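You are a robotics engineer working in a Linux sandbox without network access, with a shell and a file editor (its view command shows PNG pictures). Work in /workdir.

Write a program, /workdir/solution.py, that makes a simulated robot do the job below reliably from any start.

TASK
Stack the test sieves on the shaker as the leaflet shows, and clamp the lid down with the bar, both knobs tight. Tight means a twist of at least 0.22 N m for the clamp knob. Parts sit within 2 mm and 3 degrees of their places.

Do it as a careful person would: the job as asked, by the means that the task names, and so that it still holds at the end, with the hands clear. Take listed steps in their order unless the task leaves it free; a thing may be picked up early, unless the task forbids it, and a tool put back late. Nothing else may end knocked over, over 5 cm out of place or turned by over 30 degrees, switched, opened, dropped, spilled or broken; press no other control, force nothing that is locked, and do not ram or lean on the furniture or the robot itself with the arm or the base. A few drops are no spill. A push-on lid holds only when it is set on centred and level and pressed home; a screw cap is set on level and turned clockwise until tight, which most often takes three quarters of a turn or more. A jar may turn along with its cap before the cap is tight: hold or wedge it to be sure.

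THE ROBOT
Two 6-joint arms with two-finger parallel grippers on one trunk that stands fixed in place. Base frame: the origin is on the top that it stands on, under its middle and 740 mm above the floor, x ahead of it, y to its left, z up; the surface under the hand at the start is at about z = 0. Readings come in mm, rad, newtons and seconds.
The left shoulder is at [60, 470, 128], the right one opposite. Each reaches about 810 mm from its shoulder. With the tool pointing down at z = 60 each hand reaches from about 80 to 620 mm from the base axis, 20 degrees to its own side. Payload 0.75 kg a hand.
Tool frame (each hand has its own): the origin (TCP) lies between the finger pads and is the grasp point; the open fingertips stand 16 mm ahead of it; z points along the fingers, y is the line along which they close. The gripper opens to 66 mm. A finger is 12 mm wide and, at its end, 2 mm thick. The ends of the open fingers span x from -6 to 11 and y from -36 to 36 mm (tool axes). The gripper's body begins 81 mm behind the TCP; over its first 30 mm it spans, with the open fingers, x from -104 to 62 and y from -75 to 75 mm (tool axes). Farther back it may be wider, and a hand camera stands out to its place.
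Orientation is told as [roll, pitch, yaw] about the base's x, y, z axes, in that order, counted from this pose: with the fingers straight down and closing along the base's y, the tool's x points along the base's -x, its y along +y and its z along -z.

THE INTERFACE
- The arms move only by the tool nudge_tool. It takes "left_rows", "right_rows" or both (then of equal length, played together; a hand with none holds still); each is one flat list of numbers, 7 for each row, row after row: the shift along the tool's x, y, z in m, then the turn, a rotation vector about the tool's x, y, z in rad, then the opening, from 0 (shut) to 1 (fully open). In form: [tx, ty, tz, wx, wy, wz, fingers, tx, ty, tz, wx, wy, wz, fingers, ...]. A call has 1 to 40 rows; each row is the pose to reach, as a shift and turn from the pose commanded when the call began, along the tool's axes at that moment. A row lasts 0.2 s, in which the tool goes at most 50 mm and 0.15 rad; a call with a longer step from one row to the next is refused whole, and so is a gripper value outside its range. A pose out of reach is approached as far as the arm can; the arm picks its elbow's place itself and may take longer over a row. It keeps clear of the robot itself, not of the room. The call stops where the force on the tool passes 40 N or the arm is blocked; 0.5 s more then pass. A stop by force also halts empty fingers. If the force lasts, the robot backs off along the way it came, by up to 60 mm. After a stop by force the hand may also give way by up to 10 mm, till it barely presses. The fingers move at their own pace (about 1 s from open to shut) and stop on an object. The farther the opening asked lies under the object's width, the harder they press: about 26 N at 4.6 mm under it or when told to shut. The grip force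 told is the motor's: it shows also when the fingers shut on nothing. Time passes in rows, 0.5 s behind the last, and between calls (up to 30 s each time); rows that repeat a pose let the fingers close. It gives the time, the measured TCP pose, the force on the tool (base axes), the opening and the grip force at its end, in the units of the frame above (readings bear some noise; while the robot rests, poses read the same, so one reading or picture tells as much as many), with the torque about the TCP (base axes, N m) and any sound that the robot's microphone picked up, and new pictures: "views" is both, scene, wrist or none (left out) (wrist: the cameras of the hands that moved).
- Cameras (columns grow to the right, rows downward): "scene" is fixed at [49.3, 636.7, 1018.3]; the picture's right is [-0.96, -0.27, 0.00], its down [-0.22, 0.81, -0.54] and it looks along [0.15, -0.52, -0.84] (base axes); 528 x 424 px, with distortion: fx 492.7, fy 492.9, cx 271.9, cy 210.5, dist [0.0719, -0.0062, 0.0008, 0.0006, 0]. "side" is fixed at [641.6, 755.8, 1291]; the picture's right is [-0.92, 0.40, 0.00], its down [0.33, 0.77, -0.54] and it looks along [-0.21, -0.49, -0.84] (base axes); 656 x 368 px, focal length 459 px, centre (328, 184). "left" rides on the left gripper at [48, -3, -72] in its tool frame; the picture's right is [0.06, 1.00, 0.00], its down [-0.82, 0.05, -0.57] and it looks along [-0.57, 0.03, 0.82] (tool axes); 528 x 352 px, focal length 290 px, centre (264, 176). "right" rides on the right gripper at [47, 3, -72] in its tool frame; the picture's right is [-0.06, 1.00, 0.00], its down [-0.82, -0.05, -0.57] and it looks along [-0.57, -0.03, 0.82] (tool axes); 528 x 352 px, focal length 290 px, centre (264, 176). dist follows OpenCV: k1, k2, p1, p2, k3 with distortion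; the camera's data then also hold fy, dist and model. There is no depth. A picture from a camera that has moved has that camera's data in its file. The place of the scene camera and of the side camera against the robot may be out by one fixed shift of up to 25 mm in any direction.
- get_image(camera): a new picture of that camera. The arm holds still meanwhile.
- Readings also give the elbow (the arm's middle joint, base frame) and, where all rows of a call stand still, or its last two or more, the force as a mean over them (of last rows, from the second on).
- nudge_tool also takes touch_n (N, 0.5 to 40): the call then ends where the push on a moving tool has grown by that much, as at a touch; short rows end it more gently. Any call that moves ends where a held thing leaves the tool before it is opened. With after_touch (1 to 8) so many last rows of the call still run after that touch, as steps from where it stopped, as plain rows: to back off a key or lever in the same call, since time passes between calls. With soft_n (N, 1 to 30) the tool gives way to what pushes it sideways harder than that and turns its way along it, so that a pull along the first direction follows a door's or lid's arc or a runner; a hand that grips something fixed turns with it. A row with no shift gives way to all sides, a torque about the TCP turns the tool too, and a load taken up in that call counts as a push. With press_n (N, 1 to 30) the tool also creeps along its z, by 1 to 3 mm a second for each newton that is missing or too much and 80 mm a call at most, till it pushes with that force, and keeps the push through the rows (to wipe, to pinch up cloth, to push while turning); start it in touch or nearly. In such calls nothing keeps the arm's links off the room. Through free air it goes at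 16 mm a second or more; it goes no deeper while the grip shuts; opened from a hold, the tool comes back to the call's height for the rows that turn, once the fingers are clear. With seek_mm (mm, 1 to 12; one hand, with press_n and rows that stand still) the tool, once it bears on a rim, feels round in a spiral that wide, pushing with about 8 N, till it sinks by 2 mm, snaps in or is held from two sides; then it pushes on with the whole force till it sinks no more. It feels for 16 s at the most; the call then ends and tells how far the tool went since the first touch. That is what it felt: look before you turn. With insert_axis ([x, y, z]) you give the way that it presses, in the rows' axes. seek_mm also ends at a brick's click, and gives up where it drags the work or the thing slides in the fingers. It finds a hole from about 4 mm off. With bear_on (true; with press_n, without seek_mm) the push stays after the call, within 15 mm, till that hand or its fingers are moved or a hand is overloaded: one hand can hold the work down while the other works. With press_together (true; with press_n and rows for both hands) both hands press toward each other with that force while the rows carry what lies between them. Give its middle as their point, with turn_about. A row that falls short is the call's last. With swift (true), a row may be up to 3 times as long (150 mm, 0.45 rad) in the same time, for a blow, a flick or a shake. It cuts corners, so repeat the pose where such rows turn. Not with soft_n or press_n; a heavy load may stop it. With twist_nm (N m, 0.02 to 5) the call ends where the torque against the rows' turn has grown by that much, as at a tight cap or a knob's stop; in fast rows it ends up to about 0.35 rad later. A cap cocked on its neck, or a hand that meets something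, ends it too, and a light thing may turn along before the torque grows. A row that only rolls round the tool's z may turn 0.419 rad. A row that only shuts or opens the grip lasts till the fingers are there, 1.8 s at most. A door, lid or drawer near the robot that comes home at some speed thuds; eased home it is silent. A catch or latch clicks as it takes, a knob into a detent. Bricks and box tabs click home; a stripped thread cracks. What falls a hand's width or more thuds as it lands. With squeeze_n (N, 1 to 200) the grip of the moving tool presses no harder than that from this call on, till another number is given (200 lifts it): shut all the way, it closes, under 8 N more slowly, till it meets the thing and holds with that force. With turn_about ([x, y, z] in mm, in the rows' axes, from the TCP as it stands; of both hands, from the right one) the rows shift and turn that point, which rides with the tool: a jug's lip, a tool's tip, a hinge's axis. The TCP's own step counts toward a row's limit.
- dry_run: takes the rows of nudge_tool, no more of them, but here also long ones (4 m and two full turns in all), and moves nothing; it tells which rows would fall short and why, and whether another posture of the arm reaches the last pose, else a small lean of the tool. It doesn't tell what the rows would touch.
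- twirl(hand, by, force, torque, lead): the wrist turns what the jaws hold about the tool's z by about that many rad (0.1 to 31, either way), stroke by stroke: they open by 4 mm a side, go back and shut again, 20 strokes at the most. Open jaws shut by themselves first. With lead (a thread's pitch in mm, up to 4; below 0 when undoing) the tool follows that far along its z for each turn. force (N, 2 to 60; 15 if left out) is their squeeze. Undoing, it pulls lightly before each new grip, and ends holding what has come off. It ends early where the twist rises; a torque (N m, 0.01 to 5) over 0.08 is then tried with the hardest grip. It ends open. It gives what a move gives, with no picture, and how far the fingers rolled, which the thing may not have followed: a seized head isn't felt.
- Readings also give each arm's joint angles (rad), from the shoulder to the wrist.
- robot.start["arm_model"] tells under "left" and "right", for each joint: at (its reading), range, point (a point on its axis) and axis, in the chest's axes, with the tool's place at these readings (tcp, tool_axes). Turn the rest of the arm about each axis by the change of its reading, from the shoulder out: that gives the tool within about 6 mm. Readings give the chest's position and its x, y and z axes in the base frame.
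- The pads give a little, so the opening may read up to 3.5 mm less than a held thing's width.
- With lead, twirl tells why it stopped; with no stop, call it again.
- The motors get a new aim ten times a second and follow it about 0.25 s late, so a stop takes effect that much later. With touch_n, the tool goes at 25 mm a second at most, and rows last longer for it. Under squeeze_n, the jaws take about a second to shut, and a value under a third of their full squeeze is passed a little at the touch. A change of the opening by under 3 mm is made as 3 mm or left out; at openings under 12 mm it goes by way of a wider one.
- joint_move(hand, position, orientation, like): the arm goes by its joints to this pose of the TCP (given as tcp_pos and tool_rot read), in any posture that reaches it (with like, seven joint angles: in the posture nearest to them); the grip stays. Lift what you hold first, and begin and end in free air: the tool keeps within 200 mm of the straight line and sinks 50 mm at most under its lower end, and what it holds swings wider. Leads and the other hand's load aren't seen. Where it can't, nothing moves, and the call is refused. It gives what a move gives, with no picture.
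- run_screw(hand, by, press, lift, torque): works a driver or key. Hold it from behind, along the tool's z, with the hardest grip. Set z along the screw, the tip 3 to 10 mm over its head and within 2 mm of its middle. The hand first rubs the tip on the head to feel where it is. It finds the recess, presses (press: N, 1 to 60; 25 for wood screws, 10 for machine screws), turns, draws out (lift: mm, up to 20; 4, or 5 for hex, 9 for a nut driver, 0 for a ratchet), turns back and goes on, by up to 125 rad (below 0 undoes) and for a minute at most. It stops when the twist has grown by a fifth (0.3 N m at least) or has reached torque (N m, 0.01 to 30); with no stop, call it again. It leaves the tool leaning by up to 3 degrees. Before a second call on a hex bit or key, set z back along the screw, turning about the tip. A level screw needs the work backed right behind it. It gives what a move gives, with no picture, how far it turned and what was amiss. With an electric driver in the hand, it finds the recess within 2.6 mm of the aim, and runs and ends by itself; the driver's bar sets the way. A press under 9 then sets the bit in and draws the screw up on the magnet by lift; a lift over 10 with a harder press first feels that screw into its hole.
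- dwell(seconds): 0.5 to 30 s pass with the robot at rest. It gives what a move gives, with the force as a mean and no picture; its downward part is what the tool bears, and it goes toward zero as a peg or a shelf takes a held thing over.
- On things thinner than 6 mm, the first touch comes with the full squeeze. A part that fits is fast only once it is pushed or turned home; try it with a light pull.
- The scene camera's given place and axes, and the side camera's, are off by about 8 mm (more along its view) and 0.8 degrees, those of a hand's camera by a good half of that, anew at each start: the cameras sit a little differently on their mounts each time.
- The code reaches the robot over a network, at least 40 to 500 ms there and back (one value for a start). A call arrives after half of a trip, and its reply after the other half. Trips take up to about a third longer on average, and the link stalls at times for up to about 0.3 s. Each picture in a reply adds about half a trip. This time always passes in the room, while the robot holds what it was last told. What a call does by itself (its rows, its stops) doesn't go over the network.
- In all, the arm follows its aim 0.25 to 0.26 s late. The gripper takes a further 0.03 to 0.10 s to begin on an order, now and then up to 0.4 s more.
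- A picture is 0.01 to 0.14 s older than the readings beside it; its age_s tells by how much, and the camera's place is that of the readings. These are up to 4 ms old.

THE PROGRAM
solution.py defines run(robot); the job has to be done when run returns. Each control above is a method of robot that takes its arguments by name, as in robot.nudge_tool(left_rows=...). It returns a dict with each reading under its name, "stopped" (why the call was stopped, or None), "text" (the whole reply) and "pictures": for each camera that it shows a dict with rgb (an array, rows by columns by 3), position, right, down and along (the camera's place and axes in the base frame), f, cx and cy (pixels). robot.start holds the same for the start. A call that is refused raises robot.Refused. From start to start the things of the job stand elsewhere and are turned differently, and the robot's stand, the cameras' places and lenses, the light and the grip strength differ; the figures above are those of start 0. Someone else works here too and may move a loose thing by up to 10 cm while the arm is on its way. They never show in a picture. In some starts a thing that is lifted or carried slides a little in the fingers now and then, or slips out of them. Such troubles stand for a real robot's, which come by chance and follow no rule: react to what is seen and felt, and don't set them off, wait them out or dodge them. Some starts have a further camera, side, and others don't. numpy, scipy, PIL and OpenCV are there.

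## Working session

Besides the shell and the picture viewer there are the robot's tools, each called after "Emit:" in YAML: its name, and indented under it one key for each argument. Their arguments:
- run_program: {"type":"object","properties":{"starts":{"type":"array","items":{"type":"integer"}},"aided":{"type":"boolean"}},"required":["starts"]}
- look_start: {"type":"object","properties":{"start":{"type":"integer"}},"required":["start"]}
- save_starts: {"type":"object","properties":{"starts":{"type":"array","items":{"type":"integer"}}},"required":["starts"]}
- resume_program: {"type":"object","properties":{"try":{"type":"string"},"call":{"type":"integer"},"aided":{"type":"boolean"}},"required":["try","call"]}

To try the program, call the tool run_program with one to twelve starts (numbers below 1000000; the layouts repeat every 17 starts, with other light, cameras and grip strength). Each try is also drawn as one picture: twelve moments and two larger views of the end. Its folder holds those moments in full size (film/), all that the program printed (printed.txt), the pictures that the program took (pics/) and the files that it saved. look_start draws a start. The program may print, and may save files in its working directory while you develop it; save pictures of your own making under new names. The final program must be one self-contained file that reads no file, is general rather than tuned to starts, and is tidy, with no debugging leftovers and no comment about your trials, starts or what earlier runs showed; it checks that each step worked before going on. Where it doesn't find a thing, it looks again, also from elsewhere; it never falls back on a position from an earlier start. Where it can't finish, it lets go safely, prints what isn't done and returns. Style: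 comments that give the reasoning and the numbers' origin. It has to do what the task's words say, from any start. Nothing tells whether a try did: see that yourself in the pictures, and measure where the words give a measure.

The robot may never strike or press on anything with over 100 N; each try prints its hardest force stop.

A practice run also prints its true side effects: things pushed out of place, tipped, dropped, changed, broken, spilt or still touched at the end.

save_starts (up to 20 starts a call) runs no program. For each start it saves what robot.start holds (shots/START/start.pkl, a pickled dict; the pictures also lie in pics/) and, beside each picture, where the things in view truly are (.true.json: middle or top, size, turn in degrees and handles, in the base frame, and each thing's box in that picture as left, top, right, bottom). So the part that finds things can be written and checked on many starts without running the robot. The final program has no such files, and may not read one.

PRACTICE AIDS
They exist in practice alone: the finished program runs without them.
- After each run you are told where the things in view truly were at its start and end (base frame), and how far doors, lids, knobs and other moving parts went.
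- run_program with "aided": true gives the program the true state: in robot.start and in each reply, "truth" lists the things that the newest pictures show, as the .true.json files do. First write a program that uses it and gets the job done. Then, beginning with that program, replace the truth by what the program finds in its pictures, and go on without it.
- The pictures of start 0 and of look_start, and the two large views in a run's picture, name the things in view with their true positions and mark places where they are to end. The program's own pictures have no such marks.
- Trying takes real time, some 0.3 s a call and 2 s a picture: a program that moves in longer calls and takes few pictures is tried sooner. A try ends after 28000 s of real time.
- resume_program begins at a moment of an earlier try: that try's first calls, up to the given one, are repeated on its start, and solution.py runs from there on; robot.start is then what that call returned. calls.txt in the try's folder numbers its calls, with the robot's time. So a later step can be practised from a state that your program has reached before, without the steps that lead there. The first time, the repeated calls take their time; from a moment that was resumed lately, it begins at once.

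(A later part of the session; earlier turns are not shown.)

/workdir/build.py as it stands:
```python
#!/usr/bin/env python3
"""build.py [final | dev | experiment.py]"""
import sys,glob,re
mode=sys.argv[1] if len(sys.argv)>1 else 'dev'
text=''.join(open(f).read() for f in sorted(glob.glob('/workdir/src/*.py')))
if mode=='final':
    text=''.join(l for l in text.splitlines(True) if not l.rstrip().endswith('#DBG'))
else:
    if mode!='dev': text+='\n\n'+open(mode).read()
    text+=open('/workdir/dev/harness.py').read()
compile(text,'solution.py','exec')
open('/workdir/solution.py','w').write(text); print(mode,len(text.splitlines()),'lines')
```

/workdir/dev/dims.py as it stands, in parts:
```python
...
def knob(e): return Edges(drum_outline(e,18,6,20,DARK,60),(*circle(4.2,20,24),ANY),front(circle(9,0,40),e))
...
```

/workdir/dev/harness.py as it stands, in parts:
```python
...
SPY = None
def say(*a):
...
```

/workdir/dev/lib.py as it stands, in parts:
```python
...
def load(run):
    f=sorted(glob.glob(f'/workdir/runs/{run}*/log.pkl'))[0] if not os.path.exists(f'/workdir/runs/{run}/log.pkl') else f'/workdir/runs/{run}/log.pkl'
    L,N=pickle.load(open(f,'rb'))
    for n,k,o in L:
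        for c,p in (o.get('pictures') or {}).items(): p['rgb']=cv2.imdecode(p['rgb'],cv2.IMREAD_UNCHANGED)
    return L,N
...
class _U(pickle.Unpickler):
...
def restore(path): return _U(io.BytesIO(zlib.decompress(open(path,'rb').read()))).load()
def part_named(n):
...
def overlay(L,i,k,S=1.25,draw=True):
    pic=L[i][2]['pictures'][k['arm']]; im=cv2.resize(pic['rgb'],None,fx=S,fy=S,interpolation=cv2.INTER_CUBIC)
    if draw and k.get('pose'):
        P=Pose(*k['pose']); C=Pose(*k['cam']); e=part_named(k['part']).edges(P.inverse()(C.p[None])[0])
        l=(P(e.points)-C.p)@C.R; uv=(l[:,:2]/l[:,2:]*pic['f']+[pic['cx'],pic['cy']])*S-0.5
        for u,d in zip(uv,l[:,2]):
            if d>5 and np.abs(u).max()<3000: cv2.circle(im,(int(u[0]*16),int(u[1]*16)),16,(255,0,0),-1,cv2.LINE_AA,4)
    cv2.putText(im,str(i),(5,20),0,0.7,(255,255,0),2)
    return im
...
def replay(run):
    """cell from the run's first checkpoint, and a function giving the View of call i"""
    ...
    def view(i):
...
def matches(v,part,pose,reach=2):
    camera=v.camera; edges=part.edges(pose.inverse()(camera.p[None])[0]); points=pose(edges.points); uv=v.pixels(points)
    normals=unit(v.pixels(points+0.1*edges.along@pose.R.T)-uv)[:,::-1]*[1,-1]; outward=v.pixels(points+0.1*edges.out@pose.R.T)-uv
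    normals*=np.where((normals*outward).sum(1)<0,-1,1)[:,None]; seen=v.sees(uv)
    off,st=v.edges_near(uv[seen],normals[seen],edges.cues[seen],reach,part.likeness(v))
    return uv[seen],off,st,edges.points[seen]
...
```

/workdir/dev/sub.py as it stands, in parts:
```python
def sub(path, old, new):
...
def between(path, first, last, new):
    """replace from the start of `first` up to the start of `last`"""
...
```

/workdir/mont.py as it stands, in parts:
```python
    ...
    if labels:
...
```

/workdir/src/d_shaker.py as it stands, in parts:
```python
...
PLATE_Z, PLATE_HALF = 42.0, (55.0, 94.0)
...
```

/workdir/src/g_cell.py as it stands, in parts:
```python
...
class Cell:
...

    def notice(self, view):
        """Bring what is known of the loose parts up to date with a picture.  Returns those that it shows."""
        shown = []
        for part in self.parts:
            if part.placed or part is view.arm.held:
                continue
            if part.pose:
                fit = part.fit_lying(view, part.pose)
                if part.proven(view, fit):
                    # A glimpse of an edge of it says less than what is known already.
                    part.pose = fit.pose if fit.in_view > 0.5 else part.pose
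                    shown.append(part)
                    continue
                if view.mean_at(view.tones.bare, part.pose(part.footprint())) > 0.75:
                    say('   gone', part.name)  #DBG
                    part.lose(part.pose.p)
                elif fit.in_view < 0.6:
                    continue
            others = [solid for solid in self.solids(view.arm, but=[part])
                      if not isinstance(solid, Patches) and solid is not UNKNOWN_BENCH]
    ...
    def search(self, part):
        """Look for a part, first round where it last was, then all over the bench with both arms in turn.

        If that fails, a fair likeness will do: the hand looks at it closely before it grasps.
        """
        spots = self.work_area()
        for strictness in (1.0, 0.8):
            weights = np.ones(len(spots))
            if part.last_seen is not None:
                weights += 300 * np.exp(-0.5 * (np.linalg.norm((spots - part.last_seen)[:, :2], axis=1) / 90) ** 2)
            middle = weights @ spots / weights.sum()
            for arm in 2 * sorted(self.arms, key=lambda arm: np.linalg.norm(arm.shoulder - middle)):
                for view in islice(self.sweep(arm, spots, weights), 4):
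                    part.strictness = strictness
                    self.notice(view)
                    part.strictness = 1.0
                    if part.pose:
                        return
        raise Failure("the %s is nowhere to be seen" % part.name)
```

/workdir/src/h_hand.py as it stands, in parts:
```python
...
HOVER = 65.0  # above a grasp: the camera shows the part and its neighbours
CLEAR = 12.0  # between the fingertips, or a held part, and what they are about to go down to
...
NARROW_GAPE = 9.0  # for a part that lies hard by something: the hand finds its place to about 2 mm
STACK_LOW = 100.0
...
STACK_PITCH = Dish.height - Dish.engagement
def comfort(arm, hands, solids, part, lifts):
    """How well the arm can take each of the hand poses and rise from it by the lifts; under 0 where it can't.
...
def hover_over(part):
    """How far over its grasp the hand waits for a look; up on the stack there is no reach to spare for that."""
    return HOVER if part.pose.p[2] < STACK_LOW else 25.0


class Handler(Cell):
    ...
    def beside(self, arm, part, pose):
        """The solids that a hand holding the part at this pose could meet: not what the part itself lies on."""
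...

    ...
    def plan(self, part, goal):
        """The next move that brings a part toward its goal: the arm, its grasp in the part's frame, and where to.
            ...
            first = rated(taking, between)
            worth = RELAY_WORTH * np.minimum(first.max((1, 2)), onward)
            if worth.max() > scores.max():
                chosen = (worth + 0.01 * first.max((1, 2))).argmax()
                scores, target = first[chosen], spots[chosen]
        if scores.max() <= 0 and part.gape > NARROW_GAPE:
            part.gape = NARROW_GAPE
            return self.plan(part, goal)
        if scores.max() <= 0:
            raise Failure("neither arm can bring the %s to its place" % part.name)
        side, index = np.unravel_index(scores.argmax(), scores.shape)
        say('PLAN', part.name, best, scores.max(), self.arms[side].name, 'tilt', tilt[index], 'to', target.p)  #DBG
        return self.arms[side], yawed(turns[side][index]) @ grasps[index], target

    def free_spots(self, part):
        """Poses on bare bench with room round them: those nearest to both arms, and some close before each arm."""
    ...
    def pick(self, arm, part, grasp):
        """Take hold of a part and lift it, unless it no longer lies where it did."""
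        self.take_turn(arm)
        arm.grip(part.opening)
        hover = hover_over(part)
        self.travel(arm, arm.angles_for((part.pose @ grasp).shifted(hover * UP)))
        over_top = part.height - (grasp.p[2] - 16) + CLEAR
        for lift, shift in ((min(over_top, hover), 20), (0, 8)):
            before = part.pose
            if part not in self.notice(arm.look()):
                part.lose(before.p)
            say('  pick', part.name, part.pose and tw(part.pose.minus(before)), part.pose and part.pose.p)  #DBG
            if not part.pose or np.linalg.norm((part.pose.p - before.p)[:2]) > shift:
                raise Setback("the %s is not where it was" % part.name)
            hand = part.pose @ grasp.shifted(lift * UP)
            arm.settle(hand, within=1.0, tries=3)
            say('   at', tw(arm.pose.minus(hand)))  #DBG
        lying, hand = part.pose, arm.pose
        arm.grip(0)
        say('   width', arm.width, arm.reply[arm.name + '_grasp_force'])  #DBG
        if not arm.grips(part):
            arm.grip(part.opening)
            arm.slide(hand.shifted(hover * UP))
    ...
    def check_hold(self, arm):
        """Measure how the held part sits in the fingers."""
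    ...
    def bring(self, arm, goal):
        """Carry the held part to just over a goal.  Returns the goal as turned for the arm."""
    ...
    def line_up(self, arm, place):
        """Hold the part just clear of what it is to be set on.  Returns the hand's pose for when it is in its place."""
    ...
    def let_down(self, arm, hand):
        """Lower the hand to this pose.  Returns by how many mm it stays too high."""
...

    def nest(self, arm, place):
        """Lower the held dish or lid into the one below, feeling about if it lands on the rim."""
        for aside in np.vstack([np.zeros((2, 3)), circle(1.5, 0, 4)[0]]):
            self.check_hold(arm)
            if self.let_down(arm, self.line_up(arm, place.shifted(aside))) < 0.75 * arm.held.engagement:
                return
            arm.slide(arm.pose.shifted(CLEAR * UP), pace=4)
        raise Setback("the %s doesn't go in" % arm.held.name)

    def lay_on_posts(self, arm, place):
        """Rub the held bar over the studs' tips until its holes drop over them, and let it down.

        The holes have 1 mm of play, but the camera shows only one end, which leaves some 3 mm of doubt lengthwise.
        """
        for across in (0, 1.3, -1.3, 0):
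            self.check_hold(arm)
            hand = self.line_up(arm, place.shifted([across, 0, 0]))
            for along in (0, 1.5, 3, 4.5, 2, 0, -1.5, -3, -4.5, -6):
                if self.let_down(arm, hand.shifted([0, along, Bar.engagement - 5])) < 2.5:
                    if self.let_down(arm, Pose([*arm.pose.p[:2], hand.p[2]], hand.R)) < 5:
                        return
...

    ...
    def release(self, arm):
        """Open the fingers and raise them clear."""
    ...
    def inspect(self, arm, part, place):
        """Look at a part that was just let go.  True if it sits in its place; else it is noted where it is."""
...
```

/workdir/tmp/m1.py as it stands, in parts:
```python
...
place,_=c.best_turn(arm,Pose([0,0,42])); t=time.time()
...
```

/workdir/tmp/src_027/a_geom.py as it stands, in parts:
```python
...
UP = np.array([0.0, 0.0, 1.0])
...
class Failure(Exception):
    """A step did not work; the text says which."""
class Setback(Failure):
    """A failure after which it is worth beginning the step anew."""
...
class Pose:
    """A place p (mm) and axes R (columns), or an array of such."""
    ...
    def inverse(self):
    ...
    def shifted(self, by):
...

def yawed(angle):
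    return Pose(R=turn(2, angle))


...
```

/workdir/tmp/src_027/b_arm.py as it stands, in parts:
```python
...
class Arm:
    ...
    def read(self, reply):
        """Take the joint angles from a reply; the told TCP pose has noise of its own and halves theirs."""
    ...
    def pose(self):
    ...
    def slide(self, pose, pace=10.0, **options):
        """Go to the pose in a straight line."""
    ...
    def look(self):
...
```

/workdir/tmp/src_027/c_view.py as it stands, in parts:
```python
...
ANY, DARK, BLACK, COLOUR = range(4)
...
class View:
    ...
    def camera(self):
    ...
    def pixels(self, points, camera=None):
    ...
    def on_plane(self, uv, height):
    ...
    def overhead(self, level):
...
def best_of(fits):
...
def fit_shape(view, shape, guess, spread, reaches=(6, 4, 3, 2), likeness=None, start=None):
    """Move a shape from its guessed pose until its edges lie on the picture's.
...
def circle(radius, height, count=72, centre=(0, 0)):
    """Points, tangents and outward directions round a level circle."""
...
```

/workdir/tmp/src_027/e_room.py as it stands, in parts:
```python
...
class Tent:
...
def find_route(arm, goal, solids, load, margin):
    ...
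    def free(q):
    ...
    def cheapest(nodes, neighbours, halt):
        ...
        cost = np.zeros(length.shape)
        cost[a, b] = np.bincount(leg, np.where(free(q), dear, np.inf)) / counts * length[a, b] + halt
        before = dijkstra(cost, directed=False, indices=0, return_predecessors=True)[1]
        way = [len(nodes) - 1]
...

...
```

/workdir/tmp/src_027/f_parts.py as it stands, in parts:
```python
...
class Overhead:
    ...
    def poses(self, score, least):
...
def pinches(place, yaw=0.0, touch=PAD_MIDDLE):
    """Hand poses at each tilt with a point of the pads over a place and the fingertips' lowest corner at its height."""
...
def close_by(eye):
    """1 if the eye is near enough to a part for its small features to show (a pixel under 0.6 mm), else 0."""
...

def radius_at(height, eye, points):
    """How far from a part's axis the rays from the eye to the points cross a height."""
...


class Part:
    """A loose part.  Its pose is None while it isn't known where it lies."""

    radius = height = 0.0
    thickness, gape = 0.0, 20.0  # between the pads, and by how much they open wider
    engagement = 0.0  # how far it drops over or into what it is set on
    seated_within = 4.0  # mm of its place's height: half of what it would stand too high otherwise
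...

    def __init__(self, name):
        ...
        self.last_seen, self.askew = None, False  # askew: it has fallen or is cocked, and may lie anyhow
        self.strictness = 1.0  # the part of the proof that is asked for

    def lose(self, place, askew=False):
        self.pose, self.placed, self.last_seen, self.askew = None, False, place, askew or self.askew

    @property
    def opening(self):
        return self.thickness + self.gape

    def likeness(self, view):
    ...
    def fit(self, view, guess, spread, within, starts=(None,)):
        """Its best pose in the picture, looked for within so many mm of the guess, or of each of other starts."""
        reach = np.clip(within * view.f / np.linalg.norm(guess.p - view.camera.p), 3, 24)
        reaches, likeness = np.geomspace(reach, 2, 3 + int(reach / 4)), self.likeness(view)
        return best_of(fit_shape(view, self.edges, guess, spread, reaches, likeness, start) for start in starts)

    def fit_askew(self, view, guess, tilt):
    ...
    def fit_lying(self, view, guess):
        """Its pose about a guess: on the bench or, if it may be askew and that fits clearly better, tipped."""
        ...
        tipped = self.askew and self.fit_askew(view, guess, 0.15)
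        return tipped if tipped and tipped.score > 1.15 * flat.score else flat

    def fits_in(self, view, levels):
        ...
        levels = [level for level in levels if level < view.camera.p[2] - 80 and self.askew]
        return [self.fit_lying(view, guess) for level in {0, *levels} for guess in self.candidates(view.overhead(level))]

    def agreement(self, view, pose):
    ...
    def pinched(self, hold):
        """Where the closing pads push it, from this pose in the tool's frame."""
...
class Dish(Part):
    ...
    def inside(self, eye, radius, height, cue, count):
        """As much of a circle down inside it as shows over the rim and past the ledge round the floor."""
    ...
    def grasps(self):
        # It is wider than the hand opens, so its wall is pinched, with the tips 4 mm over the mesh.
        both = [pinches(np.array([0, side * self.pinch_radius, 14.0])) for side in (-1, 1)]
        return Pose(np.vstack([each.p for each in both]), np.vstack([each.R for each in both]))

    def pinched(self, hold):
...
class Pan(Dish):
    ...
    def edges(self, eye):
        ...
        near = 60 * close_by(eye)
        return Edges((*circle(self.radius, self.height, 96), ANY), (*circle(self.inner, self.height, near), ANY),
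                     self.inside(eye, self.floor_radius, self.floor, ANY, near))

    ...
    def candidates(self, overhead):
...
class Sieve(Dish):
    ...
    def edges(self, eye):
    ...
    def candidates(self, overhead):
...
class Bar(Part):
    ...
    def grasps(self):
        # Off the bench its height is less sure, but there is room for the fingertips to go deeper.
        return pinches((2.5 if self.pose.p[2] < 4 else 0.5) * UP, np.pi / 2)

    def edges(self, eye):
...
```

```bash
cd /workdir; ls -t dev/ | head -20; cat dev/$(ls -t dev | grep -E '^e[0-9]+.*py' | head -1); cat dev/sub.py; grep -n "close_by\|\.edges\b\|def edges" src/*.py | cut -c1-140
```

```text
t_plan.py
lib.py
t_far2.py
t_far.py
collect_far.py
collect.py
sub.py
e8.py
lg.sh
t_det.py
e7.py
harness.py
e6.py
e5.py
say.sh
ov.py
t_det2.py
dims.py
e4.py
fr2.py
def kt():
    o = SPY.log[-1][2]
    return [(t['centre'], t['tilt'], t['yaw']) for t in o.get('truth') or [] if t['name'] == 'clamp knob' and t['centre'][2] > 200]
def run(robot):
    job = restore('/workdir/runs/021_start0/ckpt_312.z'); JOB.append(job)
    for a in job.arms: a.read(robot.start); a.shunned = []
    knob = job.knobs[0] if job.knobs[0].pose.p[1] > job.knobs[1].pose.p[1] else job.knobs[1]
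    goal = Pose([0, 78, 228]); arm = job.arms[0]
    sc, turns = job.prospects(arm, knob, knob.pose, 65)
    job.pick(arm, knob, yawed(turns[0]) @ knob.grasps()[0])
    place = job.bring(arm, goal); job.check_hold(arm)
    hand = place @ arm.hold.inverse()
    if arm.angles_for(hand)[5] < 0: place = place @ yawed(2.5); hand = place @ arm.hold.inverse(); arm.swing(arm.angles_for(hand.shifted(10 * UP)))
    checkpoint(job, 'over'); note('place', p=place.p, R=place.R)
    def rep(tag, look=True):
        f = np.array(robot.dwell(seconds=0.5)[arm.name + '_force'])
        if look: arm.look()
        say(tag, arm.pose.p - hand.p, 'F', f.round(0), 'w', arm.width, kt() if look else '')
    for off, ang in (((0, 0), 0), ((1.5, 0), 0.3), ((0, 1.5), 0.6), ((0, -2.8), 1.2), ((-2.8, 0), 1.2), ((2.8, 0), 1.2)):
        h = hand.shifted([*off, 0]); say('---', off, ang)
        arm.settle(h.shifted(6 * UP), within=0.4); rep('over')
        arm.slide(h.shifted(-3 * UP), pace=3, learn=False); rep(' down')
        if ang:
            d = np.r_[np.zeros(5), -ang]; q = arm.q
            arm.send(np.array([arm.aim + d * t for t in np.linspace(0.1, 1, 10)] + [arm.aim + d] * 2)); rep(' turned')
        at = arm.pose
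        arm.slide(at.shifted(7 * UP), pace=3, learn=False); rep(' pulled')
        if arm.pose.p[2] - at.p[2] < 4.5:
            arm.slide(at, pace=3, learn=False)
        if ang:
            arm.send(np.array([arm.aim - d * t for t in np.linspace(0.1, 1.1, 11)] + [arm.aim - 1.1 * d] * 2)); rep(' back')
        arm.slide(arm.pose.shifted(7 * UP), pace=3, learn=False); job.check_hold(arm); hand = place @ arm.hold.inverse()
def sub(path, old, new):
    path='/workdir/src/'+path
    s=open(path).read(); assert s.count(old)==1,(path,old,s.count(old)); open(path,'w').write(s.replace(old,new))
def between(path, first, last, new):
    """replace from the start of `first` up to the start of `last`"""
    path='/workdir/src/'+path
    s=open(path).read(); assert s.count(first)==1,(path,first,s.count(first)); a=s.index(first); b=s.index(last,a+1) if last else len(s)
    open(path,'w').write(s[:a]+new+s[b:])
src/c_view.py:112:    def edges_near(self, uv, normals, cues, reach, likeness):
src/f_parts.py:40:def close_by(eye):
src/f_parts.py:83:        return best_of(fit_shape(view, self.edges, guess, spread, reaches, likeness, start) for start in starts)
src/f_parts.py:112:        edges = self.edges(pose.inverse()(view.camera.p[None])[0])
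src/f_parts.py:170:    def edges(self, eye):
src/f_parts.py:172:        near = 60 * close_by(eye)
src/f_parts.py:199:    def edges(self, eye):
src/f_parts.py:211:                     *(self.inside(eye, *each, 60 * close_by(eye)) for each in within))
src/f_parts.py:232:    def edges(self, eye):
src/f_parts.py:256:    def edges(self, eye):
src/f_parts.py:259:                     (*circle(self.bore, self.height, 36 * close_by(eye)), ANY))
src/f_parts.py:284:    def edges(self, eye):
src/f_parts.py:291:        holes = [(*circle(self.hole, self.height, 16 * close_by(eye), (0, y)), ANY) for y in (-POST_Y, POST_Y)]
```

```bash
cd /workdir; grep -E "^\[[0-9]+\] +bar \[" runs/028_start38/say.txt | cut -c1-130; python - <<'E'
import re,glob,numpy as np
# all re-fits of the bar: height and lean statistics
z=[];ln=[]
for f in glob.glob('/workdir/runs/02[6-8]_*/say.txt'):
    for l in open(f):
        m=re.match(r'\[\d+\] +bar \[(.*?)\] lean (\S+) share (\S+) iv (\S+) ag (\S+)',l)
        if m and float(m[3])>.64 and float(m[4])>.5 and float(m[5])>.28: z.append(float(m[1].split()[2])); ln.append(float(m[2]))
print(len(z),np.percentile(z,[0,2,10,25,50,75,90,98,100]).round(1),np.percentile(ln,[25,50,75,90,98,100]).round(1))
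E
```

```text
[61]       bar [ 213.58 -315.54   -2.44] lean 2.5 share 0.68 iv 0.68 ag 0.0 br 0.56 new
[61]       bar [ 239.33 -308.93   -4.74] lean 5.5 share 0.99 iv 0.85 ag 1.0 br 0.72 new
[61]       bar [ 239.33 -308.93    7.  ] lean 0.0 share 0.0 iv 0.0 ag 0.0 br 0.0 
[61]       bar [ 241.73 -319.4    -1.44] lean 4.93 share 0.98 iv 0.88 ag 1.0 br 0.8 
[61]       bar [ 243.46 -317.02    7.21] lean 0.06 share 0.9 iv 0.08 ag 0.0 br 0.0 
[61]       bar [ 235.68 -317.07    6.61] lean 0.05 share 0.95 iv 0.35 ag 1.0 br 0.0 
[85]       bar [ 243.41 -320.36    7.33] lean 0.13 share 0.88 iv 0.06 ag 0.0 br 0.0 
[88]       bar [ 241.73 -319.4     7.  ] lean 0.0 share 0.0 iv 0.0 ag 0.0 br 0.0 
[109]       bar [ 241.73 -319.4     7.  ] lean 0.0 share 0.0 iv 0.0 ag 0.0 br 0.0 
[112]       bar [ 241.73 -319.4     7.  ] lean 0.0 share 0.0 iv 0.0 ag 0.0 br 0.0 
[136]       bar [ 241.73 -319.4     7.  ] lean 0.0 share 0.0 iv 0.0 ag 0.0 br 0.0 
[140]       bar [ 241.73 -319.4     7.  ] lean 0.0 share 0.0 iv 0.0 ag 0.0 br 0.0 
[163]       bar [ 241.73 -319.4     7.  ] lean 0.0 share 0.0 iv 0.0 ag 0.0 br 0.0 
[165]       bar [ 241.73 -319.4     7.  ] lean 0.0 share 0.0 iv 0.0 ag 0.0 br 0.0 
[191]       bar [ 241.73 -319.4     7.  ] lean 0.0 share 0.0 iv 0.0 ag 0.0 br 0.0 
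[193]       bar [ 241.73 -319.4     7.  ] lean 0.0 share 0.0 iv 0.0 ag 0.0 br 0.0 
[211]       bar [ 241.73 -319.4     7.  ] lean 0.0 share 0.0 iv 0.0 ag 0.0 br 0.0 
[215]       bar [ 241.73 -319.4     7.  ] lean 0.0 share 0.0 iv 0.0 ag 0.0 br 0.0 
[237]       bar [ 241.73 -319.4     7.  ] lean 0.0 share 0.0 iv 0.0 ag 0.0 br 0.0 
[239]       bar [ 241.73 -319.4     7.  ] lean 0.0 share 0.0 iv 0.0 ag 0.0 br 0.0 
[260]       bar [ 241.73 -319.4     7.  ] lean 0.0 share 0.0 iv 0.0 ag 0.0 br 0.0 
[264]       bar [ 241.73 -319.4     7.  ] lean 0.0 share 0.0 iv 0.0 ag 0.0 br 0.0 
[283]       bar [ 251.62 -301.24  -16.69] lean 10.33 share 0.73 iv 0.6 ag 0.33 br 0.23 
[287]       bar [ 249.38 -310.17    5.16] lean 0.51 share 0.47 iv 0.14 ag 0.0 br 0.0 
180 [-21.8 -15.5  -5.6  -2.4   0.5   8.8  10.8  14.   14.5] [ 1.4  3.4  5.2  7.8 10.6 23.2]
```

```bash
cd /workdir; python - <<'E'
exec(open('/workdir/dev/sub.py').read())
F='f_parts.py'
between(F,'def close_by(eye):','def radius_at','')
sub(F,'''        reach = np.clip(within * view.f / np.linalg.norm(guess.p - view.camera.p), 3, 24)
        reaches, likeness = np.geomspace(reach, 2, 3 + int(reach / 4)), self.likeness(view)
        return best_of(fit_shape(view, self.edges, guess, spread, reaches, likeness, start) for start in starts)
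''','''        pixel = np.linalg.norm(guess.p - view.camera.p) / view.f
        reach = np.clip(within / pixel, 3, 24)
        reaches, likeness = np.geomspace(reach, 2, 3 + int(reach / 4)), self.likeness(view)
        # Small features show where a pixel is under 0.6 mm.  The guess decides, so all starts are scored alike.
        shape = partial(self.edges, near=bool(pixel < 0.6))
        return best_of(fit_shape(view, shape, guess, spread, reaches, likeness, start) for start in starts)
''')
sub(F,'''        return tipped if tipped and tipped.score > 1.15 * flat.score else flat
''','''        fit = tipped if tipped and tipped.score > 1.15 * flat.score else flat
        if fit.pose.p[2] < -3:  # deeper under the bench than the calibration errs: it is nearer on that line of sight
            fit.pose = Pose(view.on_plane(view.pixels(fit.pose.p), -3), fit.pose.R)
        return fit
''')
sub(F,'''        edges = self.edges(pose.inverse()(view.camera.p[None])[0])
''','''        edges = self.edges(pose.inverse()(view.camera.p[None])[0], near=False)
''')
s=open('/workdir/src/'+F).read()
s=s.replace('def edges(self, eye):','def edges(self, eye, near):').replace('        near = 60 * close_by(eye)\n','')
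s=s.replace('''(*circle(self.inner, self.height, near), ANY),
                     self.inside(eye, self.floor_radius, self.floor, ANY, near))''','''(*circle(self.inner, self.height, 60 * near), ANY),
                     self.inside(eye, self.floor_radius, self.floor, ANY, 60 * near))''').replace('close_by(eye)','near')
open('/workdir/src/'+F,'w').write(s)
sub(F,'''        return [self.fit_lying(view, guess) for level in {0, *levels} for guess in self.candidates(view.overhead(level))]
''','''        guesses = [guess for level in {0, *levels} for guess in self.candidates(view.overhead(level))]
        # On the shaker it has no bare bench round it to stand out from, so its last place counts as a guess too.
        return [self.fit_lying(view, guess) for guess in guesses + [self.last_seen] * self.askew]
''')
sub(F,'''    def lose(self, place, askew=False):
        self.pose, self.placed, self.last_seen, self.askew = None, False, place, askew or self.askew

    @property
    def opening(self):
        return self.thickness + self.gape
''','''    def lose(self, last_seen, askew=False):
        self.pose, self.placed, self.last_seen, self.askew = None, False, last_seen, askew or self.askew

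    @property
    def opening(self):
        """How far the pads open for it; at the least, what the hand's place is unsure by, twice on either side."""
        return self.thickness + (9 if self.cramped else 20)
''')
sub(F,'''    thickness, gape = 0.0, 20.0  # between the pads, and by how much they open wider
''','''    thickness = 0.0  # between the pads
''')
sub(F,'''        self.strictness = 1.0  # the part of the proof that is asked for
''','''        self.strictness = 1.0  # the part of the proof that is asked for
        self.cramped = False  # it lies hard by something, or at the end of an arm's reach
''')
sub(F,'''        return pinches((2.5 if self.pose.p[2] < 4 else 0.5) * UP, np.pi / 2)
''','''        depth = 2.5 if self.pose.p[2] < 4 else 0.5
        return joined([pinches(np.array([0, y, depth]), np.pi / 2) for y in ((0, -30, 30) if self.cramped else (0,))])
''')
sub(F,'''        both = [pinches(np.array([0, side * self.pinch_radius, 14.0])) for side in (-1, 1)]
        return Pose(np.vstack([each.p for each in both]), np.vstack([each.R for each in both]))
''','''        return joined([pinches(np.array([0, side * self.pinch_radius, 14.0])) for side in (-1, 1)])
''')
sub('a_geom.py','''def yawed(angle):
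''','''def joined(arrays):
    """One array of poses from several."""
    return Pose(np.vstack([poses.p for poses in arrays]), np.vstack([poses.R for poses in arrays]))


def yawed(angle):
''')
import re
for f in ('b_arm.py','g_cell.py','h_hand.py','i_job.py'):
    for l in open('/workdir/src/'+f):
        if 'lose(' in l or 'last_seen' in l or 'gape' in l.lower(): print(f,l.rstrip())
E
```

```text
b_arm.py                 part.lose((self.pose @ self.hold).p, askew=True)
g_cell.py                     part.lose(part.pose.p)
g_cell.py             if part.last_seen is not None:
g_cell.py                 weights += 300 * np.exp(-0.5 * (np.linalg.norm((spots - part.last_seen)[:, :2], axis=1) / 90) ** 2)
h_hand.py NARROW_GAPE = 9.0  # for a part that lies hard by something: the hand finds its place to about 2 mm
h_hand.py         if scores.max() <= 0 and part.gape > NARROW_GAPE:
h_hand.py             part.gape = NARROW_GAPE
h_hand.py                 part.lose(before.p)
h_hand.py             part.lose(lying.p, askew=True)
h_hand.py         arm.held, arm.hold, part.pose, part.gape = part, part.pinched(hand.inverse() @ lying), None, Part.gape
h_hand.py             part.lose(place.p)
i_job.py             knob.lose(knob.pose.p, askew=True)
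```

```bash
cd /workdir; python - <<'E'
exec(open('/workdir/dev/sub.py').read())
sub('b_arm.py','part.lose((self.pose @ self.hold).p, askew=True)','part.lose(self.pose @ self.hold, askew=True)')
G='g_cell.py'; H='h_hand.py'
sub(G,'part.lose(part.pose.p)','part.lose(part.pose)')
sub(G,'''            if part.last_seen is not None:
                weights += 300 * np.exp(-0.5 * (np.linalg.norm((spots - part.last_seen)[:, :2], axis=1) / 90) ** 2)
''','''            if part.last_seen:
                weights += 300 * np.exp(-0.5 * (np.linalg.norm((spots - part.last_seen.p)[:, :2], axis=1) / 90) ** 2)
''')
sub(G,'''    def notice(self, view):
''','''    def notice(self, view, wanted=None):
''')
sub(G,'''                    # A glimpse of an edge of it says less than what is known already.
                    part.pose = fit.pose if fit.in_view > 0.5 else part.pose
''','''                    # A glimpse of an edge, or a poor fit in passing, says less than what is known already.
                    if fit.in_view > 0.5 and (part is wanted or fit.share > part.proof[0]):
                        part.pose = fit.pose
''')
sub('i_job.py','knob.lose(knob.pose.p, askew=True)','knob.lose(knob.pose, askew=True)')
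sub(H,'''NARROW_GAPE = 9.0  # for a part that lies hard by something: the hand finds its place to about 2 mm
''','')
sub(H,'''    """How far over its grasp the hand waits for a look; up on the stack there is no reach to spare for that."""
    return HOVER if part.pose.p[2] < STACK_LOW else 25.0
''','''    """How far over its grasp the hand waits for a look; up on the stack there is no reach to spare for that."""
    return 25.0 if part.pose.p[2] > STACK_LOW else 40.0 if part.cramped else HOVER
''')
sub(H,'''        if scores.max() <= 0 and part.gape > NARROW_GAPE:
            part.gape = NARROW_GAPE
            return self.plan(part, goal)
        if scores.max() <= 0:
            raise Failure("neither arm can bring the %s to its place" % part.name)
''','''        if scores.max() <= 0:
            part.cramped = not part.cramped
            if part.cramped:
                return self.plan(part, goal)
            part.lose(part.pose)  # a fresh look may place it better
            raise Setback("neither arm can bring the %s to its place" % part.name)
''')
sub(H,'''            if part not in self.notice(arm.look()):
                part.lose(before.p)
''','''            if part not in self.notice(arm.look(), part):
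                part.lose(before)
''')
sub(H,'''            hand = part.pose @ grasp.shifted(lift * UP)
''','''            if comfort(arm, part.pose @ grasp, self.beside(arm, part, part.pose), part, [0]) < -3:
                raise Setback("there is no room to take the %s that way" % part.name)
            hand = part.pose @ grasp.shifted(lift * UP)
''')
sub(H,'part.lose(lying.p, askew=True)','part.lose(lying, askew=True)')
sub(H,'arm.held, arm.hold, part.pose, part.gape = part, part.pinched(hand.inverse() @ lying), None, Part.gape','arm.held, arm.hold, part.pose, part.cramped = part, part.pinched(hand.inverse() @ lying), None, False')
sub(H,'part.lose(place.p)','part.lose(place)')
between(H,'    def nest(self, arm, place):','    def lay_on_posts','''    def nest(self, arm, place):
        """Lower the held dish or lid into the one below.

        Its skirt goes in from some 2 mm off, which the joints' friction may use up on the way down.
        If it lands on the rim, it is rubbed back toward the middle, and then round about.
        """
        for _ in range(3):
            self.check_hold(arm)
            hand = self.line_up(arm, place)
            high = self.let_down(arm, hand)
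            for aside in [(hand.p - arm.pose.p) * [1, 1, 0], *circle(2.5, 0, 6)[0]]:
                if high < 3:
                    return
                high = self.let_down(arm, hand.shifted(aside))
            if high < 0.7 * arm.held.engagement:  # a sticking shoulder may account for that much
                return
            arm.slide(arm.pose.shifted(CLEAR * UP), pace=4)
        raise Setback("the %s doesn't go in" % arm.held.name)

''')
sub('e_room.py','''        cost[a, b] = np.bincount(leg, np.where(free(q), dear, np.inf)) / counts * length[a, b] + halt
''','''        is_free = np.concatenate([free(batch) for batch in np.array_split(q, 1 + len(q) // 2000)])
        cost[a, b] = np.bincount(leg, np.where(is_free, dear, np.inf)) / counts * length[a, b] + halt
''')
E
sed -i 's/\.edges(P.inverse()(C.p\[None\])\[0\])/.edges(P.inverse()(C.p[None])[0],np.linalg.norm(P.p-C.p)<174)/; s/part.edges(pose.inverse()(camera.p\[None\])\[0\])/part.edges(pose.inverse()(camera.p[None])[0],np.linalg.norm(pose.p-camera.p)<174)/' dev/lib.py; echo "Part.cramped=False" >> dev/lib.py; cat dev/ov.py | head -20; python tmp/r3.py; OMP_NUM_THREADS=1 python tmp/m1.py; grep -n "checkpoint" runs/027_start32/say.txt | head -12
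```

```text
exec(open('dev/lib.py').read())
# ov.py run scale cols i j k ...   (overlay of noted fits; plain picture if none)
L,N=load(sys.argv[1]); S=float(sys.argv[2]); F={i:k for t,i,k in N if t=='fit'}
idx=[int(a) for a in sys.argv[4:]] or list(F)
grid_save([overlay(L,i,F.get(i) or dict(arm=[c for c in L[i][2]['pictures']][0]),S) for i in idx],int(sys.argv[3]))
[  3.76  -2.94   4.92  -0.59 -11.06  19.75] 0.8823529411764706 54.9846292078761
[ 3.89  0.66 -0.14 -1.75 -2.31 20.  ] 0.8484848484848485 51.24363140498704
[ 3.75 -0.83  3.02 -2.12 -5.54 19.94] 0.8656716417910447 51.669677453679725
[ 2.12 -0.45  3.78  0.16 -0.94 -0.  ] 0.8787878787878788 44.449220579289005
[ 2.64 -1.24  4.05 -2.28 -4.19  0.  ] 0.875 98.22540203252392
imports 99 MB peak; traced [0, 0]
restore 116 MB peak; traced [8, 22]
plan 0.0 116 MB peak; traced [8, 15]
route 0.2 124 MB peak; traced [8, 22]
route load 0.3 128 MB peak; traced [8, 25]
plan bar 3.3 164 MB peak; traced [8, 62]
furniture 0.6 164 MB peak; traced [8, 17]
log 171 MB peak; traced [51, 51]
169:[87] checkpoint survey 87
206:[114] checkpoint set the pan on 114
241:[136] checkpoint set the purple sieve on 136
274:[159] checkpoint set the yellow sieve on 159
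311:[196] checkpoint set the blue sieve on 196
340:[222] checkpoint set the red sieve on 222
367:[249] checkpoint set the green sieve on 249
393:[275] checkpoint set the orange sieve on 275
439:[319] checkpoint set the lid on 319
461:[343] checkpoint lay the bar over the lid 343
479:[368] checkpoint knob on 368
497:[495] checkpoint screw the left knob down 495
```

```bash
cd /workdir; cat > tmp/r5.py <<'E'
exec(open('dev/lib.py').read())
import re,collections
S=collections.defaultdict(list)
for d in sorted(glob.glob('runs/02[78]_*'))[int(sys.argv[1])::2]:
    if not os.path.exists(d+'/log.pkl'): continue
    c,L,N,view=replay(d[5:]); rows=[]
    for l in open(d+'/say.txt'):
        m=re.match(r'\[(\d+)\]   pick (\w+).*\[.*\] \[(.*)\]',l)
        if m and m[2]!='bar': rows.append((int(m[1]),m[2],np.array(m[3].split(),float)))
    for (i,n,p),(j,n2,p2) in zip(rows,rows[1:]):
        if n!=n2 or j-i>5: continue
        v=view(i); dist=np.linalg.norm(v.camera.p-p); part=part_named(n); out=[]
        for near in (False,True):
            g=Pose(p+[2,-2,0]); f=fit_shape(v,partial(part.edges,near=near),g,part.spread,(6,4,3,2),part.likeness(v)); out+=[f.share,f.in_view,np.linalg.norm((f.pose.p-p2)[:2])]
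        S[n if n in('pan','lid','knob') else 'sieve'].append([dist]+out)
pickle.dump(dict(S),open('tmp/s%s.pkl'%sys.argv[1],'wb'))
E
export OMP_NUM_THREADS=1; python tmp/r5.py 0 & python tmp/r5.py 1; wait; python - <<'E'
import pickle,numpy as np
np.set_printoptions(precision=2,suppress=True,linewidth=200)
A,B=[pickle.load(open('/workdir/tmp/s%d.pkl'%i,'rb')) for i in (0,1)]
for n in A:
    x=np.array(A[n]+B[n]); print(n,len(x),'dist, far share iv err, near share iv err'); print(np.percentile(x,[0,10,50,90,100],axis=0))
E
```

```text
pan 12 dist, far share iv err, near share iv err
[[164.58   0.65   0.69   0.22   0.47   0.66   0.13]
 [176.79   0.78   0.69   0.25   0.58   0.68   0.22]
 [184.7    0.8    0.71   0.54   0.83   0.71   0.42]
 [194.74   1.     0.77   1.4    0.94   0.77   1.13]
 [196.9    1.     0.77   2.33   0.96   0.78   2.14]]
sieve 71 dist, far share iv err, near share iv err
[[137.68   0.42   0.61   0.04   0.31   0.57   0.06]
 [176.79   0.78   0.65   0.13   0.74   0.62   0.1 ]
 [186.76   1.     0.69   0.29   0.85   0.67   0.27]
 [195.6    1.     0.72   0.56   0.92   0.7    0.49]
 [199.28   1.     0.76   1.57   0.94   0.75   3.63]]
lid 16 dist, far share iv err, near share iv err
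[[143.77   0.75   0.81   0.09   0.75   0.81   0.09]
 [153.53   0.91   0.82   0.14   0.91   0.82   0.14]
 [177.2    1.     0.87   0.26   1.     0.87   0.26]
 [181.63   1.     0.95   0.49   1.     0.95   0.49]
 [184.19   1.     0.95   0.88   1.     0.95   0.88]]
knob 22 dist, far share iv err, near share iv err
[[158.     0.85   0.57   0.08   0.91   0.68   0.08]
 [159.43   0.98   1.     0.12   0.92   1.     0.16]
 [173.89   1.     1.     0.33   1.     1.     0.36]
 [180.73   1.     1.     0.91   1.     1.     0.92]
 [186.91   1.     1.     1.35   1.     1.     1.22]]
```

```bash
cd /workdir; cat > tmp/r6.py <<'E'
import re,glob,collections,numpy as np,sys
np.set_printoptions(precision=2,suppress=True,linewidth=200)
S=collections.defaultdict(list)
for f in sorted(sum((glob.glob('runs/%s_*/say.txt'%p) for p in sys.argv[1:]),[])):
    last={}
    for l in open(f):
        m=re.match(r'\[(\d+)\] +([a-z ]+) \[(.*?)\] lean (\S+) share (\S+) iv (\S+) ag (\S+) br (\S+) *$',l)
        if m: last.setdefault((m[1],m[2]),[]).append((np.array(m[3].split(),float),[float(m[k]) for k in (5,6,7)]))
        m=re.match(r'\[(\d+)\]   pick ([a-z ]+?) (\[.*\] \[(.*)\]|None None)',l)
        if m and (m[1],m[2]) in last:
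            c=last[m[1],m[2]]
            if m[4]: S[m[2]].append((min(c,key=lambda x:np.linalg.norm(x[0]-np.array(m[4].split(),float)))[1],f[5:-8],m[1]))
            else: print('lost',f[5:-8],m[1],m[2],[x[1] for x in c])
for n,r in S.items():
    x=np.array([a[0] for a in r]); print(n,len(x),'share',np.sort(x[:,0])[:6],'iv',np.sort(x[:,1])[:3],'ag',np.sort(x[:,2])[:4],min(r)[1:])
E
python tmp/r6.py 026 027 028
```

```text
lost 026_start19 88 pan [[0.15, 0.72, 0.55]]
lost 026_start33 295 bar [[0.13, 0.58, 0.14]]
lost 027_start21 286 bar [[0.65, 0.61, 0.0]]
lost 027_start22 111 purple sieve [[0.06, 0.62, 0.04]]
lost 028_start37 128 pan [[0.58, 0.67, 1.0]]
lost 028_start44 202 blue sieve [[0.0, 0.67, 0.01]]
pan 48 share [0.75 0.75 0.76 0.78 0.83 0.84] iv [0.6  0.6  0.61] ag [0.7  0.71 0.74 0.75] ('028_start39', '85')
purple sieve 40 share [0.76 0.77 0.83 0.83 0.84 0.86] iv [0.59 0.59 0.62] ag [0.94 0.96 0.97 0.97] ('027_start31', '116')
yellow sieve 36 share [0.78 0.83 0.84 0.85 0.85 0.85] iv [0.6  0.61 0.63] ag [0.85 0.98 0.99 1.  ] ('026_start25', '191')
blue sieve 43 share [0.77 0.78 0.8  0.8  0.81 0.82] iv [0.59 0.6  0.6 ] ag [0.94 0.95 0.98 0.98] ('026_start25', '218')
red sieve 46 share [0.76 0.77 0.79 0.8  0.81 0.81] iv [0.62 0.62 0.62] ag [0.92 0.95 0.97 0.97] ('026_start27', '248')
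green sieve 54 share [0.66 0.7  0.71 0.71 0.71 0.72] iv [0.6  0.61 0.62] ag [0.91 0.92 0.92 0.93] ('027_start18', '210')
orange sieve 38 share [0.73 0.78 0.79 0.8  0.81 0.83] iv [0.61 0.63 0.64] ag [0.97 0.98 0.99 0.99] ('026_start19', '258')
lid 52 share [0.84 0.85 0.85 0.86 0.86 0.87] iv [0.7 0.7 0.7] ag [0.91 0.93 0.94 0.97] ('026_start26', '272')
bar 44 share [0.89 0.92 0.93 0.93 0.93 0.94] iv [0.56 0.56 0.6 ] ag [0.59 0.6  0.6  0.6 ] ('027_start25', '296')
knob 60 share [0.85 0.88 0.88 0.89 0.9  0.9 ] iv [0.44 0.68 0.73] ag [0.72 0.82 0.85 0.86] ('027_start18', '446')
```

```bash
cd /workdir; cat > dev/e9.py <<'E'
def tr(arm):
    arm.look(); o = SPY.log[-1][2]
    return [(np.round(t['centre'], 1).tolist(), t['tilt']) for t in o.get('truth') or [] if 'sieve' in t['name'] and t['centre'][2] > 40]
def run(robot):
    job = restore('/workdir/runs/027_start32/ckpt_249.z'); JOB.append(job)
    for a in job.arms: a.read(robot.start); a.shunned = []
    for p in job.parts: p.cramped = False; p.last_seen = None
    part = job.dishes[6]; goal = Pose([0, 0, PLATE_Z + 6 * STACK_PITCH])
    arm, grasp, target = job.plan(part, goal); job.pick(arm, part, grasp); place = job.bring(arm, target)
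    for k, off in enumerate(np.vstack([circle(3, 0, 6)[0], circle(4, 0, 5)[0]])):
        say('---', off)
        try: job.nest(arm, place.shifted(off))
        except Setback as s: say(s)
        say('TRUTH', tr(arm))
        arm.slide(arm.pose.shifted(15 * UP), pace=4)
    job.nest(arm, place); job.release(arm); say(job.inspect(arm, part, place), tr(arm))
E
./build.py dev/e9.py
```

```text
dev/e9.py 2089 lines
```

Emit:
resume_program:
  try: "027_start32"
  call: 249
  aided: true

```text
start 32: the program ran to its end; ended at 1072 s after 181 calls; force stops 0; side effects: none; picture: runs/029_start32/film.png
truly, at the start (base frame, mm): sieve pan middle [116.0, -64.0, 14.0], turned 35.0 degrees; test sieve middle [224.0, 177.0, 14.0], turned -44.0 degrees; test sieve middle [113.0, -318.0, 14.0], turned -73.0 degrees; test sieve middle [400.0, 280.0, 14.0], turned -81.0 degrees; test sieve middle [470.0, -67.0, 14.0], turned -92.0 degrees; test sieve middle [178.0, 302.0, 14.0], turned -5.0 degrees; test sieve middle [388.0, 168.0, 14.0], turned -168.0 degrees; sieve lid middle [291.0, -302.0, 13.0], turned -121.0 degrees; clamp bar middle [397.0, -192.0, 6.0], turned 8.0 degrees; clamp knob middle [412.0, 416.0, 10.0], turned 162.0 degrees; clamp knob middle [486.0, 231.0, 10.0], turned -179.0 degrees; bar rest middle [463.0, -280.0, 7.0], turned -90.0 degrees; leaflet middle [652.0, -29.0, 133.0], turned -89.0 degrees
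truly, at the end (base frame, mm): sieve pan middle [328.0, -30.0, 56.0], turned 36.0 degrees; test sieve middle [328.0, -30.0, 76.0], turned 135.0 degrees; test sieve middle [327.0, -31.0, 96.0], turned 44.0 degrees; test sieve middle [326.0, -31.0, 116.0], turned -176.0 degrees; test sieve middle [326.0, -31.0, 136.0], turned -175.0 degrees; test sieve middle [326.0, -32.0, 156.0], turned 161.0 degrees; test sieve middle [328.0, -31.0, 180.0], turned -106.0 degrees; sieve lid middle [291.0, -302.0, 13.0], turned -121.0 degrees; clamp bar middle [397.0, -192.0, 6.0], turned 8.0 degrees; clamp knob middle [412.0, 416.0, 10.0], turned 162.0 degrees; clamp knob middle [486.0, 231.0, 10.0], turned -179.0 degrees; bar rest middle [463.0, -280.0, 7.0], turned -90.0 degrees; leaflet middle [652.0, -29.0, 133.0], turned -89.0 degrees
```

```bash
cd /workdir; grep -v "share.*iv" runs/029_start32/say.txt | sed -n '/---/,$p' | sed -E 's/ +/ /g; s/(down|over) \[ ?(\S+) (\S+) (\S+) .*/\1 \2 \3 \4/; s/TRUTH.*\(\[(.*)\], (.*)\), \(\[(.*)\], (.*)\)\]/T \1 t\2 | \3 t\4/' | cut -c1-150
```

```text
[15] --- [3. 0.06 0. ]
[16] hold [107. 110.] w 2.8 [-0.15 -0.05 0.56 0.05 0.01 -0.09] share 0.78
[22] over -0.44 -0.12 12.44
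[23] down 0.38 -0.72 3.65
[24] down -0.35 -0.8 0.56
[25] T 329.0, -31.0, 156.0 t0 | 330.0, -31.0, 180.0 t5
[26] --- [1.45 2.63 0. ]
[27] hold [110. 113.] w 2.8 [-0.07 0.12 -0.24 0.28 -1.34 0.44] share 0.77
[30] over 0.33 -0.24 12.15
[31] down -0.35 -0.01 6.49
[32] down -0.41 -0.15 6.42
[33] down -1.02 0.02 5.83
[34] down 0.2 -2.04 2.97
[35] T 329.0, -30.0, 156.0 t0 | 331.0, -27.0, 181.0 t4
[36] --- [-1.55 2.57 0. ]
[37] hold [115. 121.] w 2.8 [ 0.06 0.16 -0.68 0.19 -3.05 0.41] share 0.78
[38] over -0.46 0.07 12.67
[39] down -0.08 -0.87 6.14
[40] down -0.18 -1.46 6.22
[41] down -2.22 -0.53 6.4
[42] down -1.25 -1.89 6.15
[43] down 1.03 -1.02 6.23
[44] down 1.83 1.19 6.18
[45] down 0.77 0.32 6.05
[46] down -1.12 0.54 6.33
[48] hold [120. 125.] w 2.8 [ 0.05 -0.14 0.03 -0.1 -1.4 -0.2 ] share 0.78
[50] over 0.07 0.41 12.56
[51] down 0.33 -0.42 5.25
[52] down 0.58 -0.82 4.84
[53] down -1.14 -0.63 5.23
[54] down -0.67 -1.25 5.01
[55] down 1.32 -0.68 4.92
[56] down 2.31 0.79 5.
[57] down 0.78 0.11 0.71
[58] T 326.0, -28.0, 156.0 t0 | 325.0, -28.0, 177.0 t2
[59] --- [-3. -0.06 0. ]
[60] hold [117. 121.] w 3.0 [-0.17 0.13 -0.62 0.13 -2.21 -0.27] share 0.79
[64] over -0.11 -0.31 13.5
[65] down 0.11 -1.82 6.22
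[66] down -0.37 -2.59 5.96
[67] down -2.07 -0.58 5.95
[68] down -0.56 0.57 0.05
[69] T 325.0, -28.0, 156.0 t0 | 325.0, -28.0, 176.0 t1
[70] --- [-1.45 -2.63 0. ]
[71] hold [122. 120.] w 3.0 [ 0.18 -0.1 0.17 -0.13 0.5 0.13] share 0.77
[75] over -0.38 0.03 13.04
[76] down -0.79 -2.13 4.71
[77] down -0.79 -2.28 4.38
[78] down -1.52 -0.83 4.27
[79] down -0.16 -2.17 3.49
[80] down 2.01 -1.04 3.45
[81] down 2.25 0.21 3.74
[82] down 1.8 -0.75 3.75
[83] down -0.62 -0.74 3.73
[84] T 327.0, -34.0, 156.0 t1 | 327.0, -36.0, 180.0 t6
[85] --- [ 1.55 -2.57 0. ]
[86] hold SLID [ 77. 113.] w 2.8 [ 0.36 -0.18 0.58 -0.08 5.74 -0.17] share 0.78
[87] over 0.41 0.15 11.52
[88] down -0.29 -0.45 3.86
[89] down -0.64 -0.71 2.09
[90] T 327.0, -34.0, 156.0 t0 | 329.0, -33.0, 181.0 t3
[91] --- [4. 0.08 0. ]
[92] hold [109. 113.] w 2.8 [ 0.02 0.14 -0.43 0.08 -1.27 0.11] share 0.77
[97] over 0.01 -0.1 11.29
[98] down -0.11 -0.93 3.8
[99] down -0.42 -1.68 2.89
[100] T 327.0, -34.0, 156.0 t0 | 332.0, -30.0, 181.0 t4
[101] --- [1.16 3.83 0. ]
[102] hold [111. 117.] w 2.8 [-0.14 0.19 -0.77 0.13 -2.45 -0.25] share 0.74
[106] over 0.16 -0.44 12.49
[107] down -0.12 -0.94 6.02
[108] down -0.29 -1.77 5.69
[109] down -1.31 -1.76 5.8
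[110] down -0.34 -1.87 5.61
[111] down 1.94 -1.71 5.61
[112] down 2.85 0.21 5.54
[113] down 1.07 0.23 5.75
[114] down -0.92 -0.37 5.54
[116] hold [118. 121.] w 3.0 [-0.17 0.12 -0.21 0.02 -1.73 -0.44] share 0.78
[120] over -0.2 0.17 12.33
[121] down 0.79 -1.25 5.5
[122] down 0.83 -1.86 5.51
[123] down -1.6 -1.45 5.79
[124] down -0.22 -2.67 5.79
[125] down 1.39 -2.2 5.35
[126] down 2.12 0.1 5.24
[127] down 1.27 -0.23 5.51
[128] down -0.69 -0.98 5.35
[130] hold [115. 115.] w 3.0 [-0.14 0.01 -0.04 0.03 -1.42 -0.26] share 0.76
[131] over 0.01 -0.13 12.12
[132] down 0.37 -0.82 6.29
[133] down 0.63 -1.72 6.17
[134] down -1.25 -0.88 6.01
[135] down 0.07 -2.07 6.02
[136] down 1.69 -1.37 5.74
[137] down 2.73 0.53 5.96
[138] down 1.72 0.19 5.99
[139] down -1.47 0.72 6.19
[140] the orange sieve doesn't go in
[141] T 326.0, -32.0, 156.0 t0 | 329.0, -28.0, 194.0 t0
[142] --- [-3.28 2.29 0. ]
[143] hold [119. 121.] w 3.0 [ 0.08 -0.05 -0. -0.13 -0.53 -0.23] share 0.77
[146] over 0.44 0.24 12.41
[147] down -0.61 -1.03 6.31
[148] down -1.22 -1.98 6.15
[149] down -2.69 -0.8 6.27
[150] down -1.01 -2.45 6.16
[151] down 0.42 -1.35 6.1
[152] down 1.49 0.28 6.08
[153] down 1.02 -0.03 6.07
[154] down -1.17 0.42 1.73
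[155] T 325.0, -30.0, 156.0 t0 | 324.0, -29.0, 178.0 t0
[156] --- [-3.19 -2.42 0. ]
[157] hold [119. 119.] w 3.0 [-0.01 -0.03 0.02 -0.02 -0.14 -0.09] share 0.77
[158] over 0.08 0.43 11.31
[159] down 0.81 0.54 0.65
[160] T 325.0, -31.0, 156.0 t0 | 325.0, -32.0, 176.0 t1
[161] --- [ 1.31 -3.78 0. ]
[162] hold [115. 117.] w 3.0 [ 0.07 -0.03 0.15 -0.13 0.1 -0.22] share 0.77
[166] over 0.13 -0.08 12.97
[167] down -0.29 -1.03 2.82
[168] T 326.0, -32.0, 156.0 t1 | 329.0, -36.0, 181.0 t4
[170] hold [119. 121.] w 2.8 [ 0.15 -0.23 0.3 0.03 1.94 0.62] share 0.8
[176] over 0.37 -0.2 12.84
[177] down -0.26 -1.06 2.56
[180] inspect orange sieve [ 1.28 -0.79 3.9 1.09 -4.87 -0. ] share 1.0 scores 93.31 40.8
[181] False [([328.0, -30.0, 56.0], 0), ([328.0, -30.0, 76.0], 0), ([327.0, -31.0, 96.0], 0), ([326.0, -31.0, 116.0], 0), ([326.0, -31.0, 136.0], 0), 
[181] cpu 5.32 time None
```

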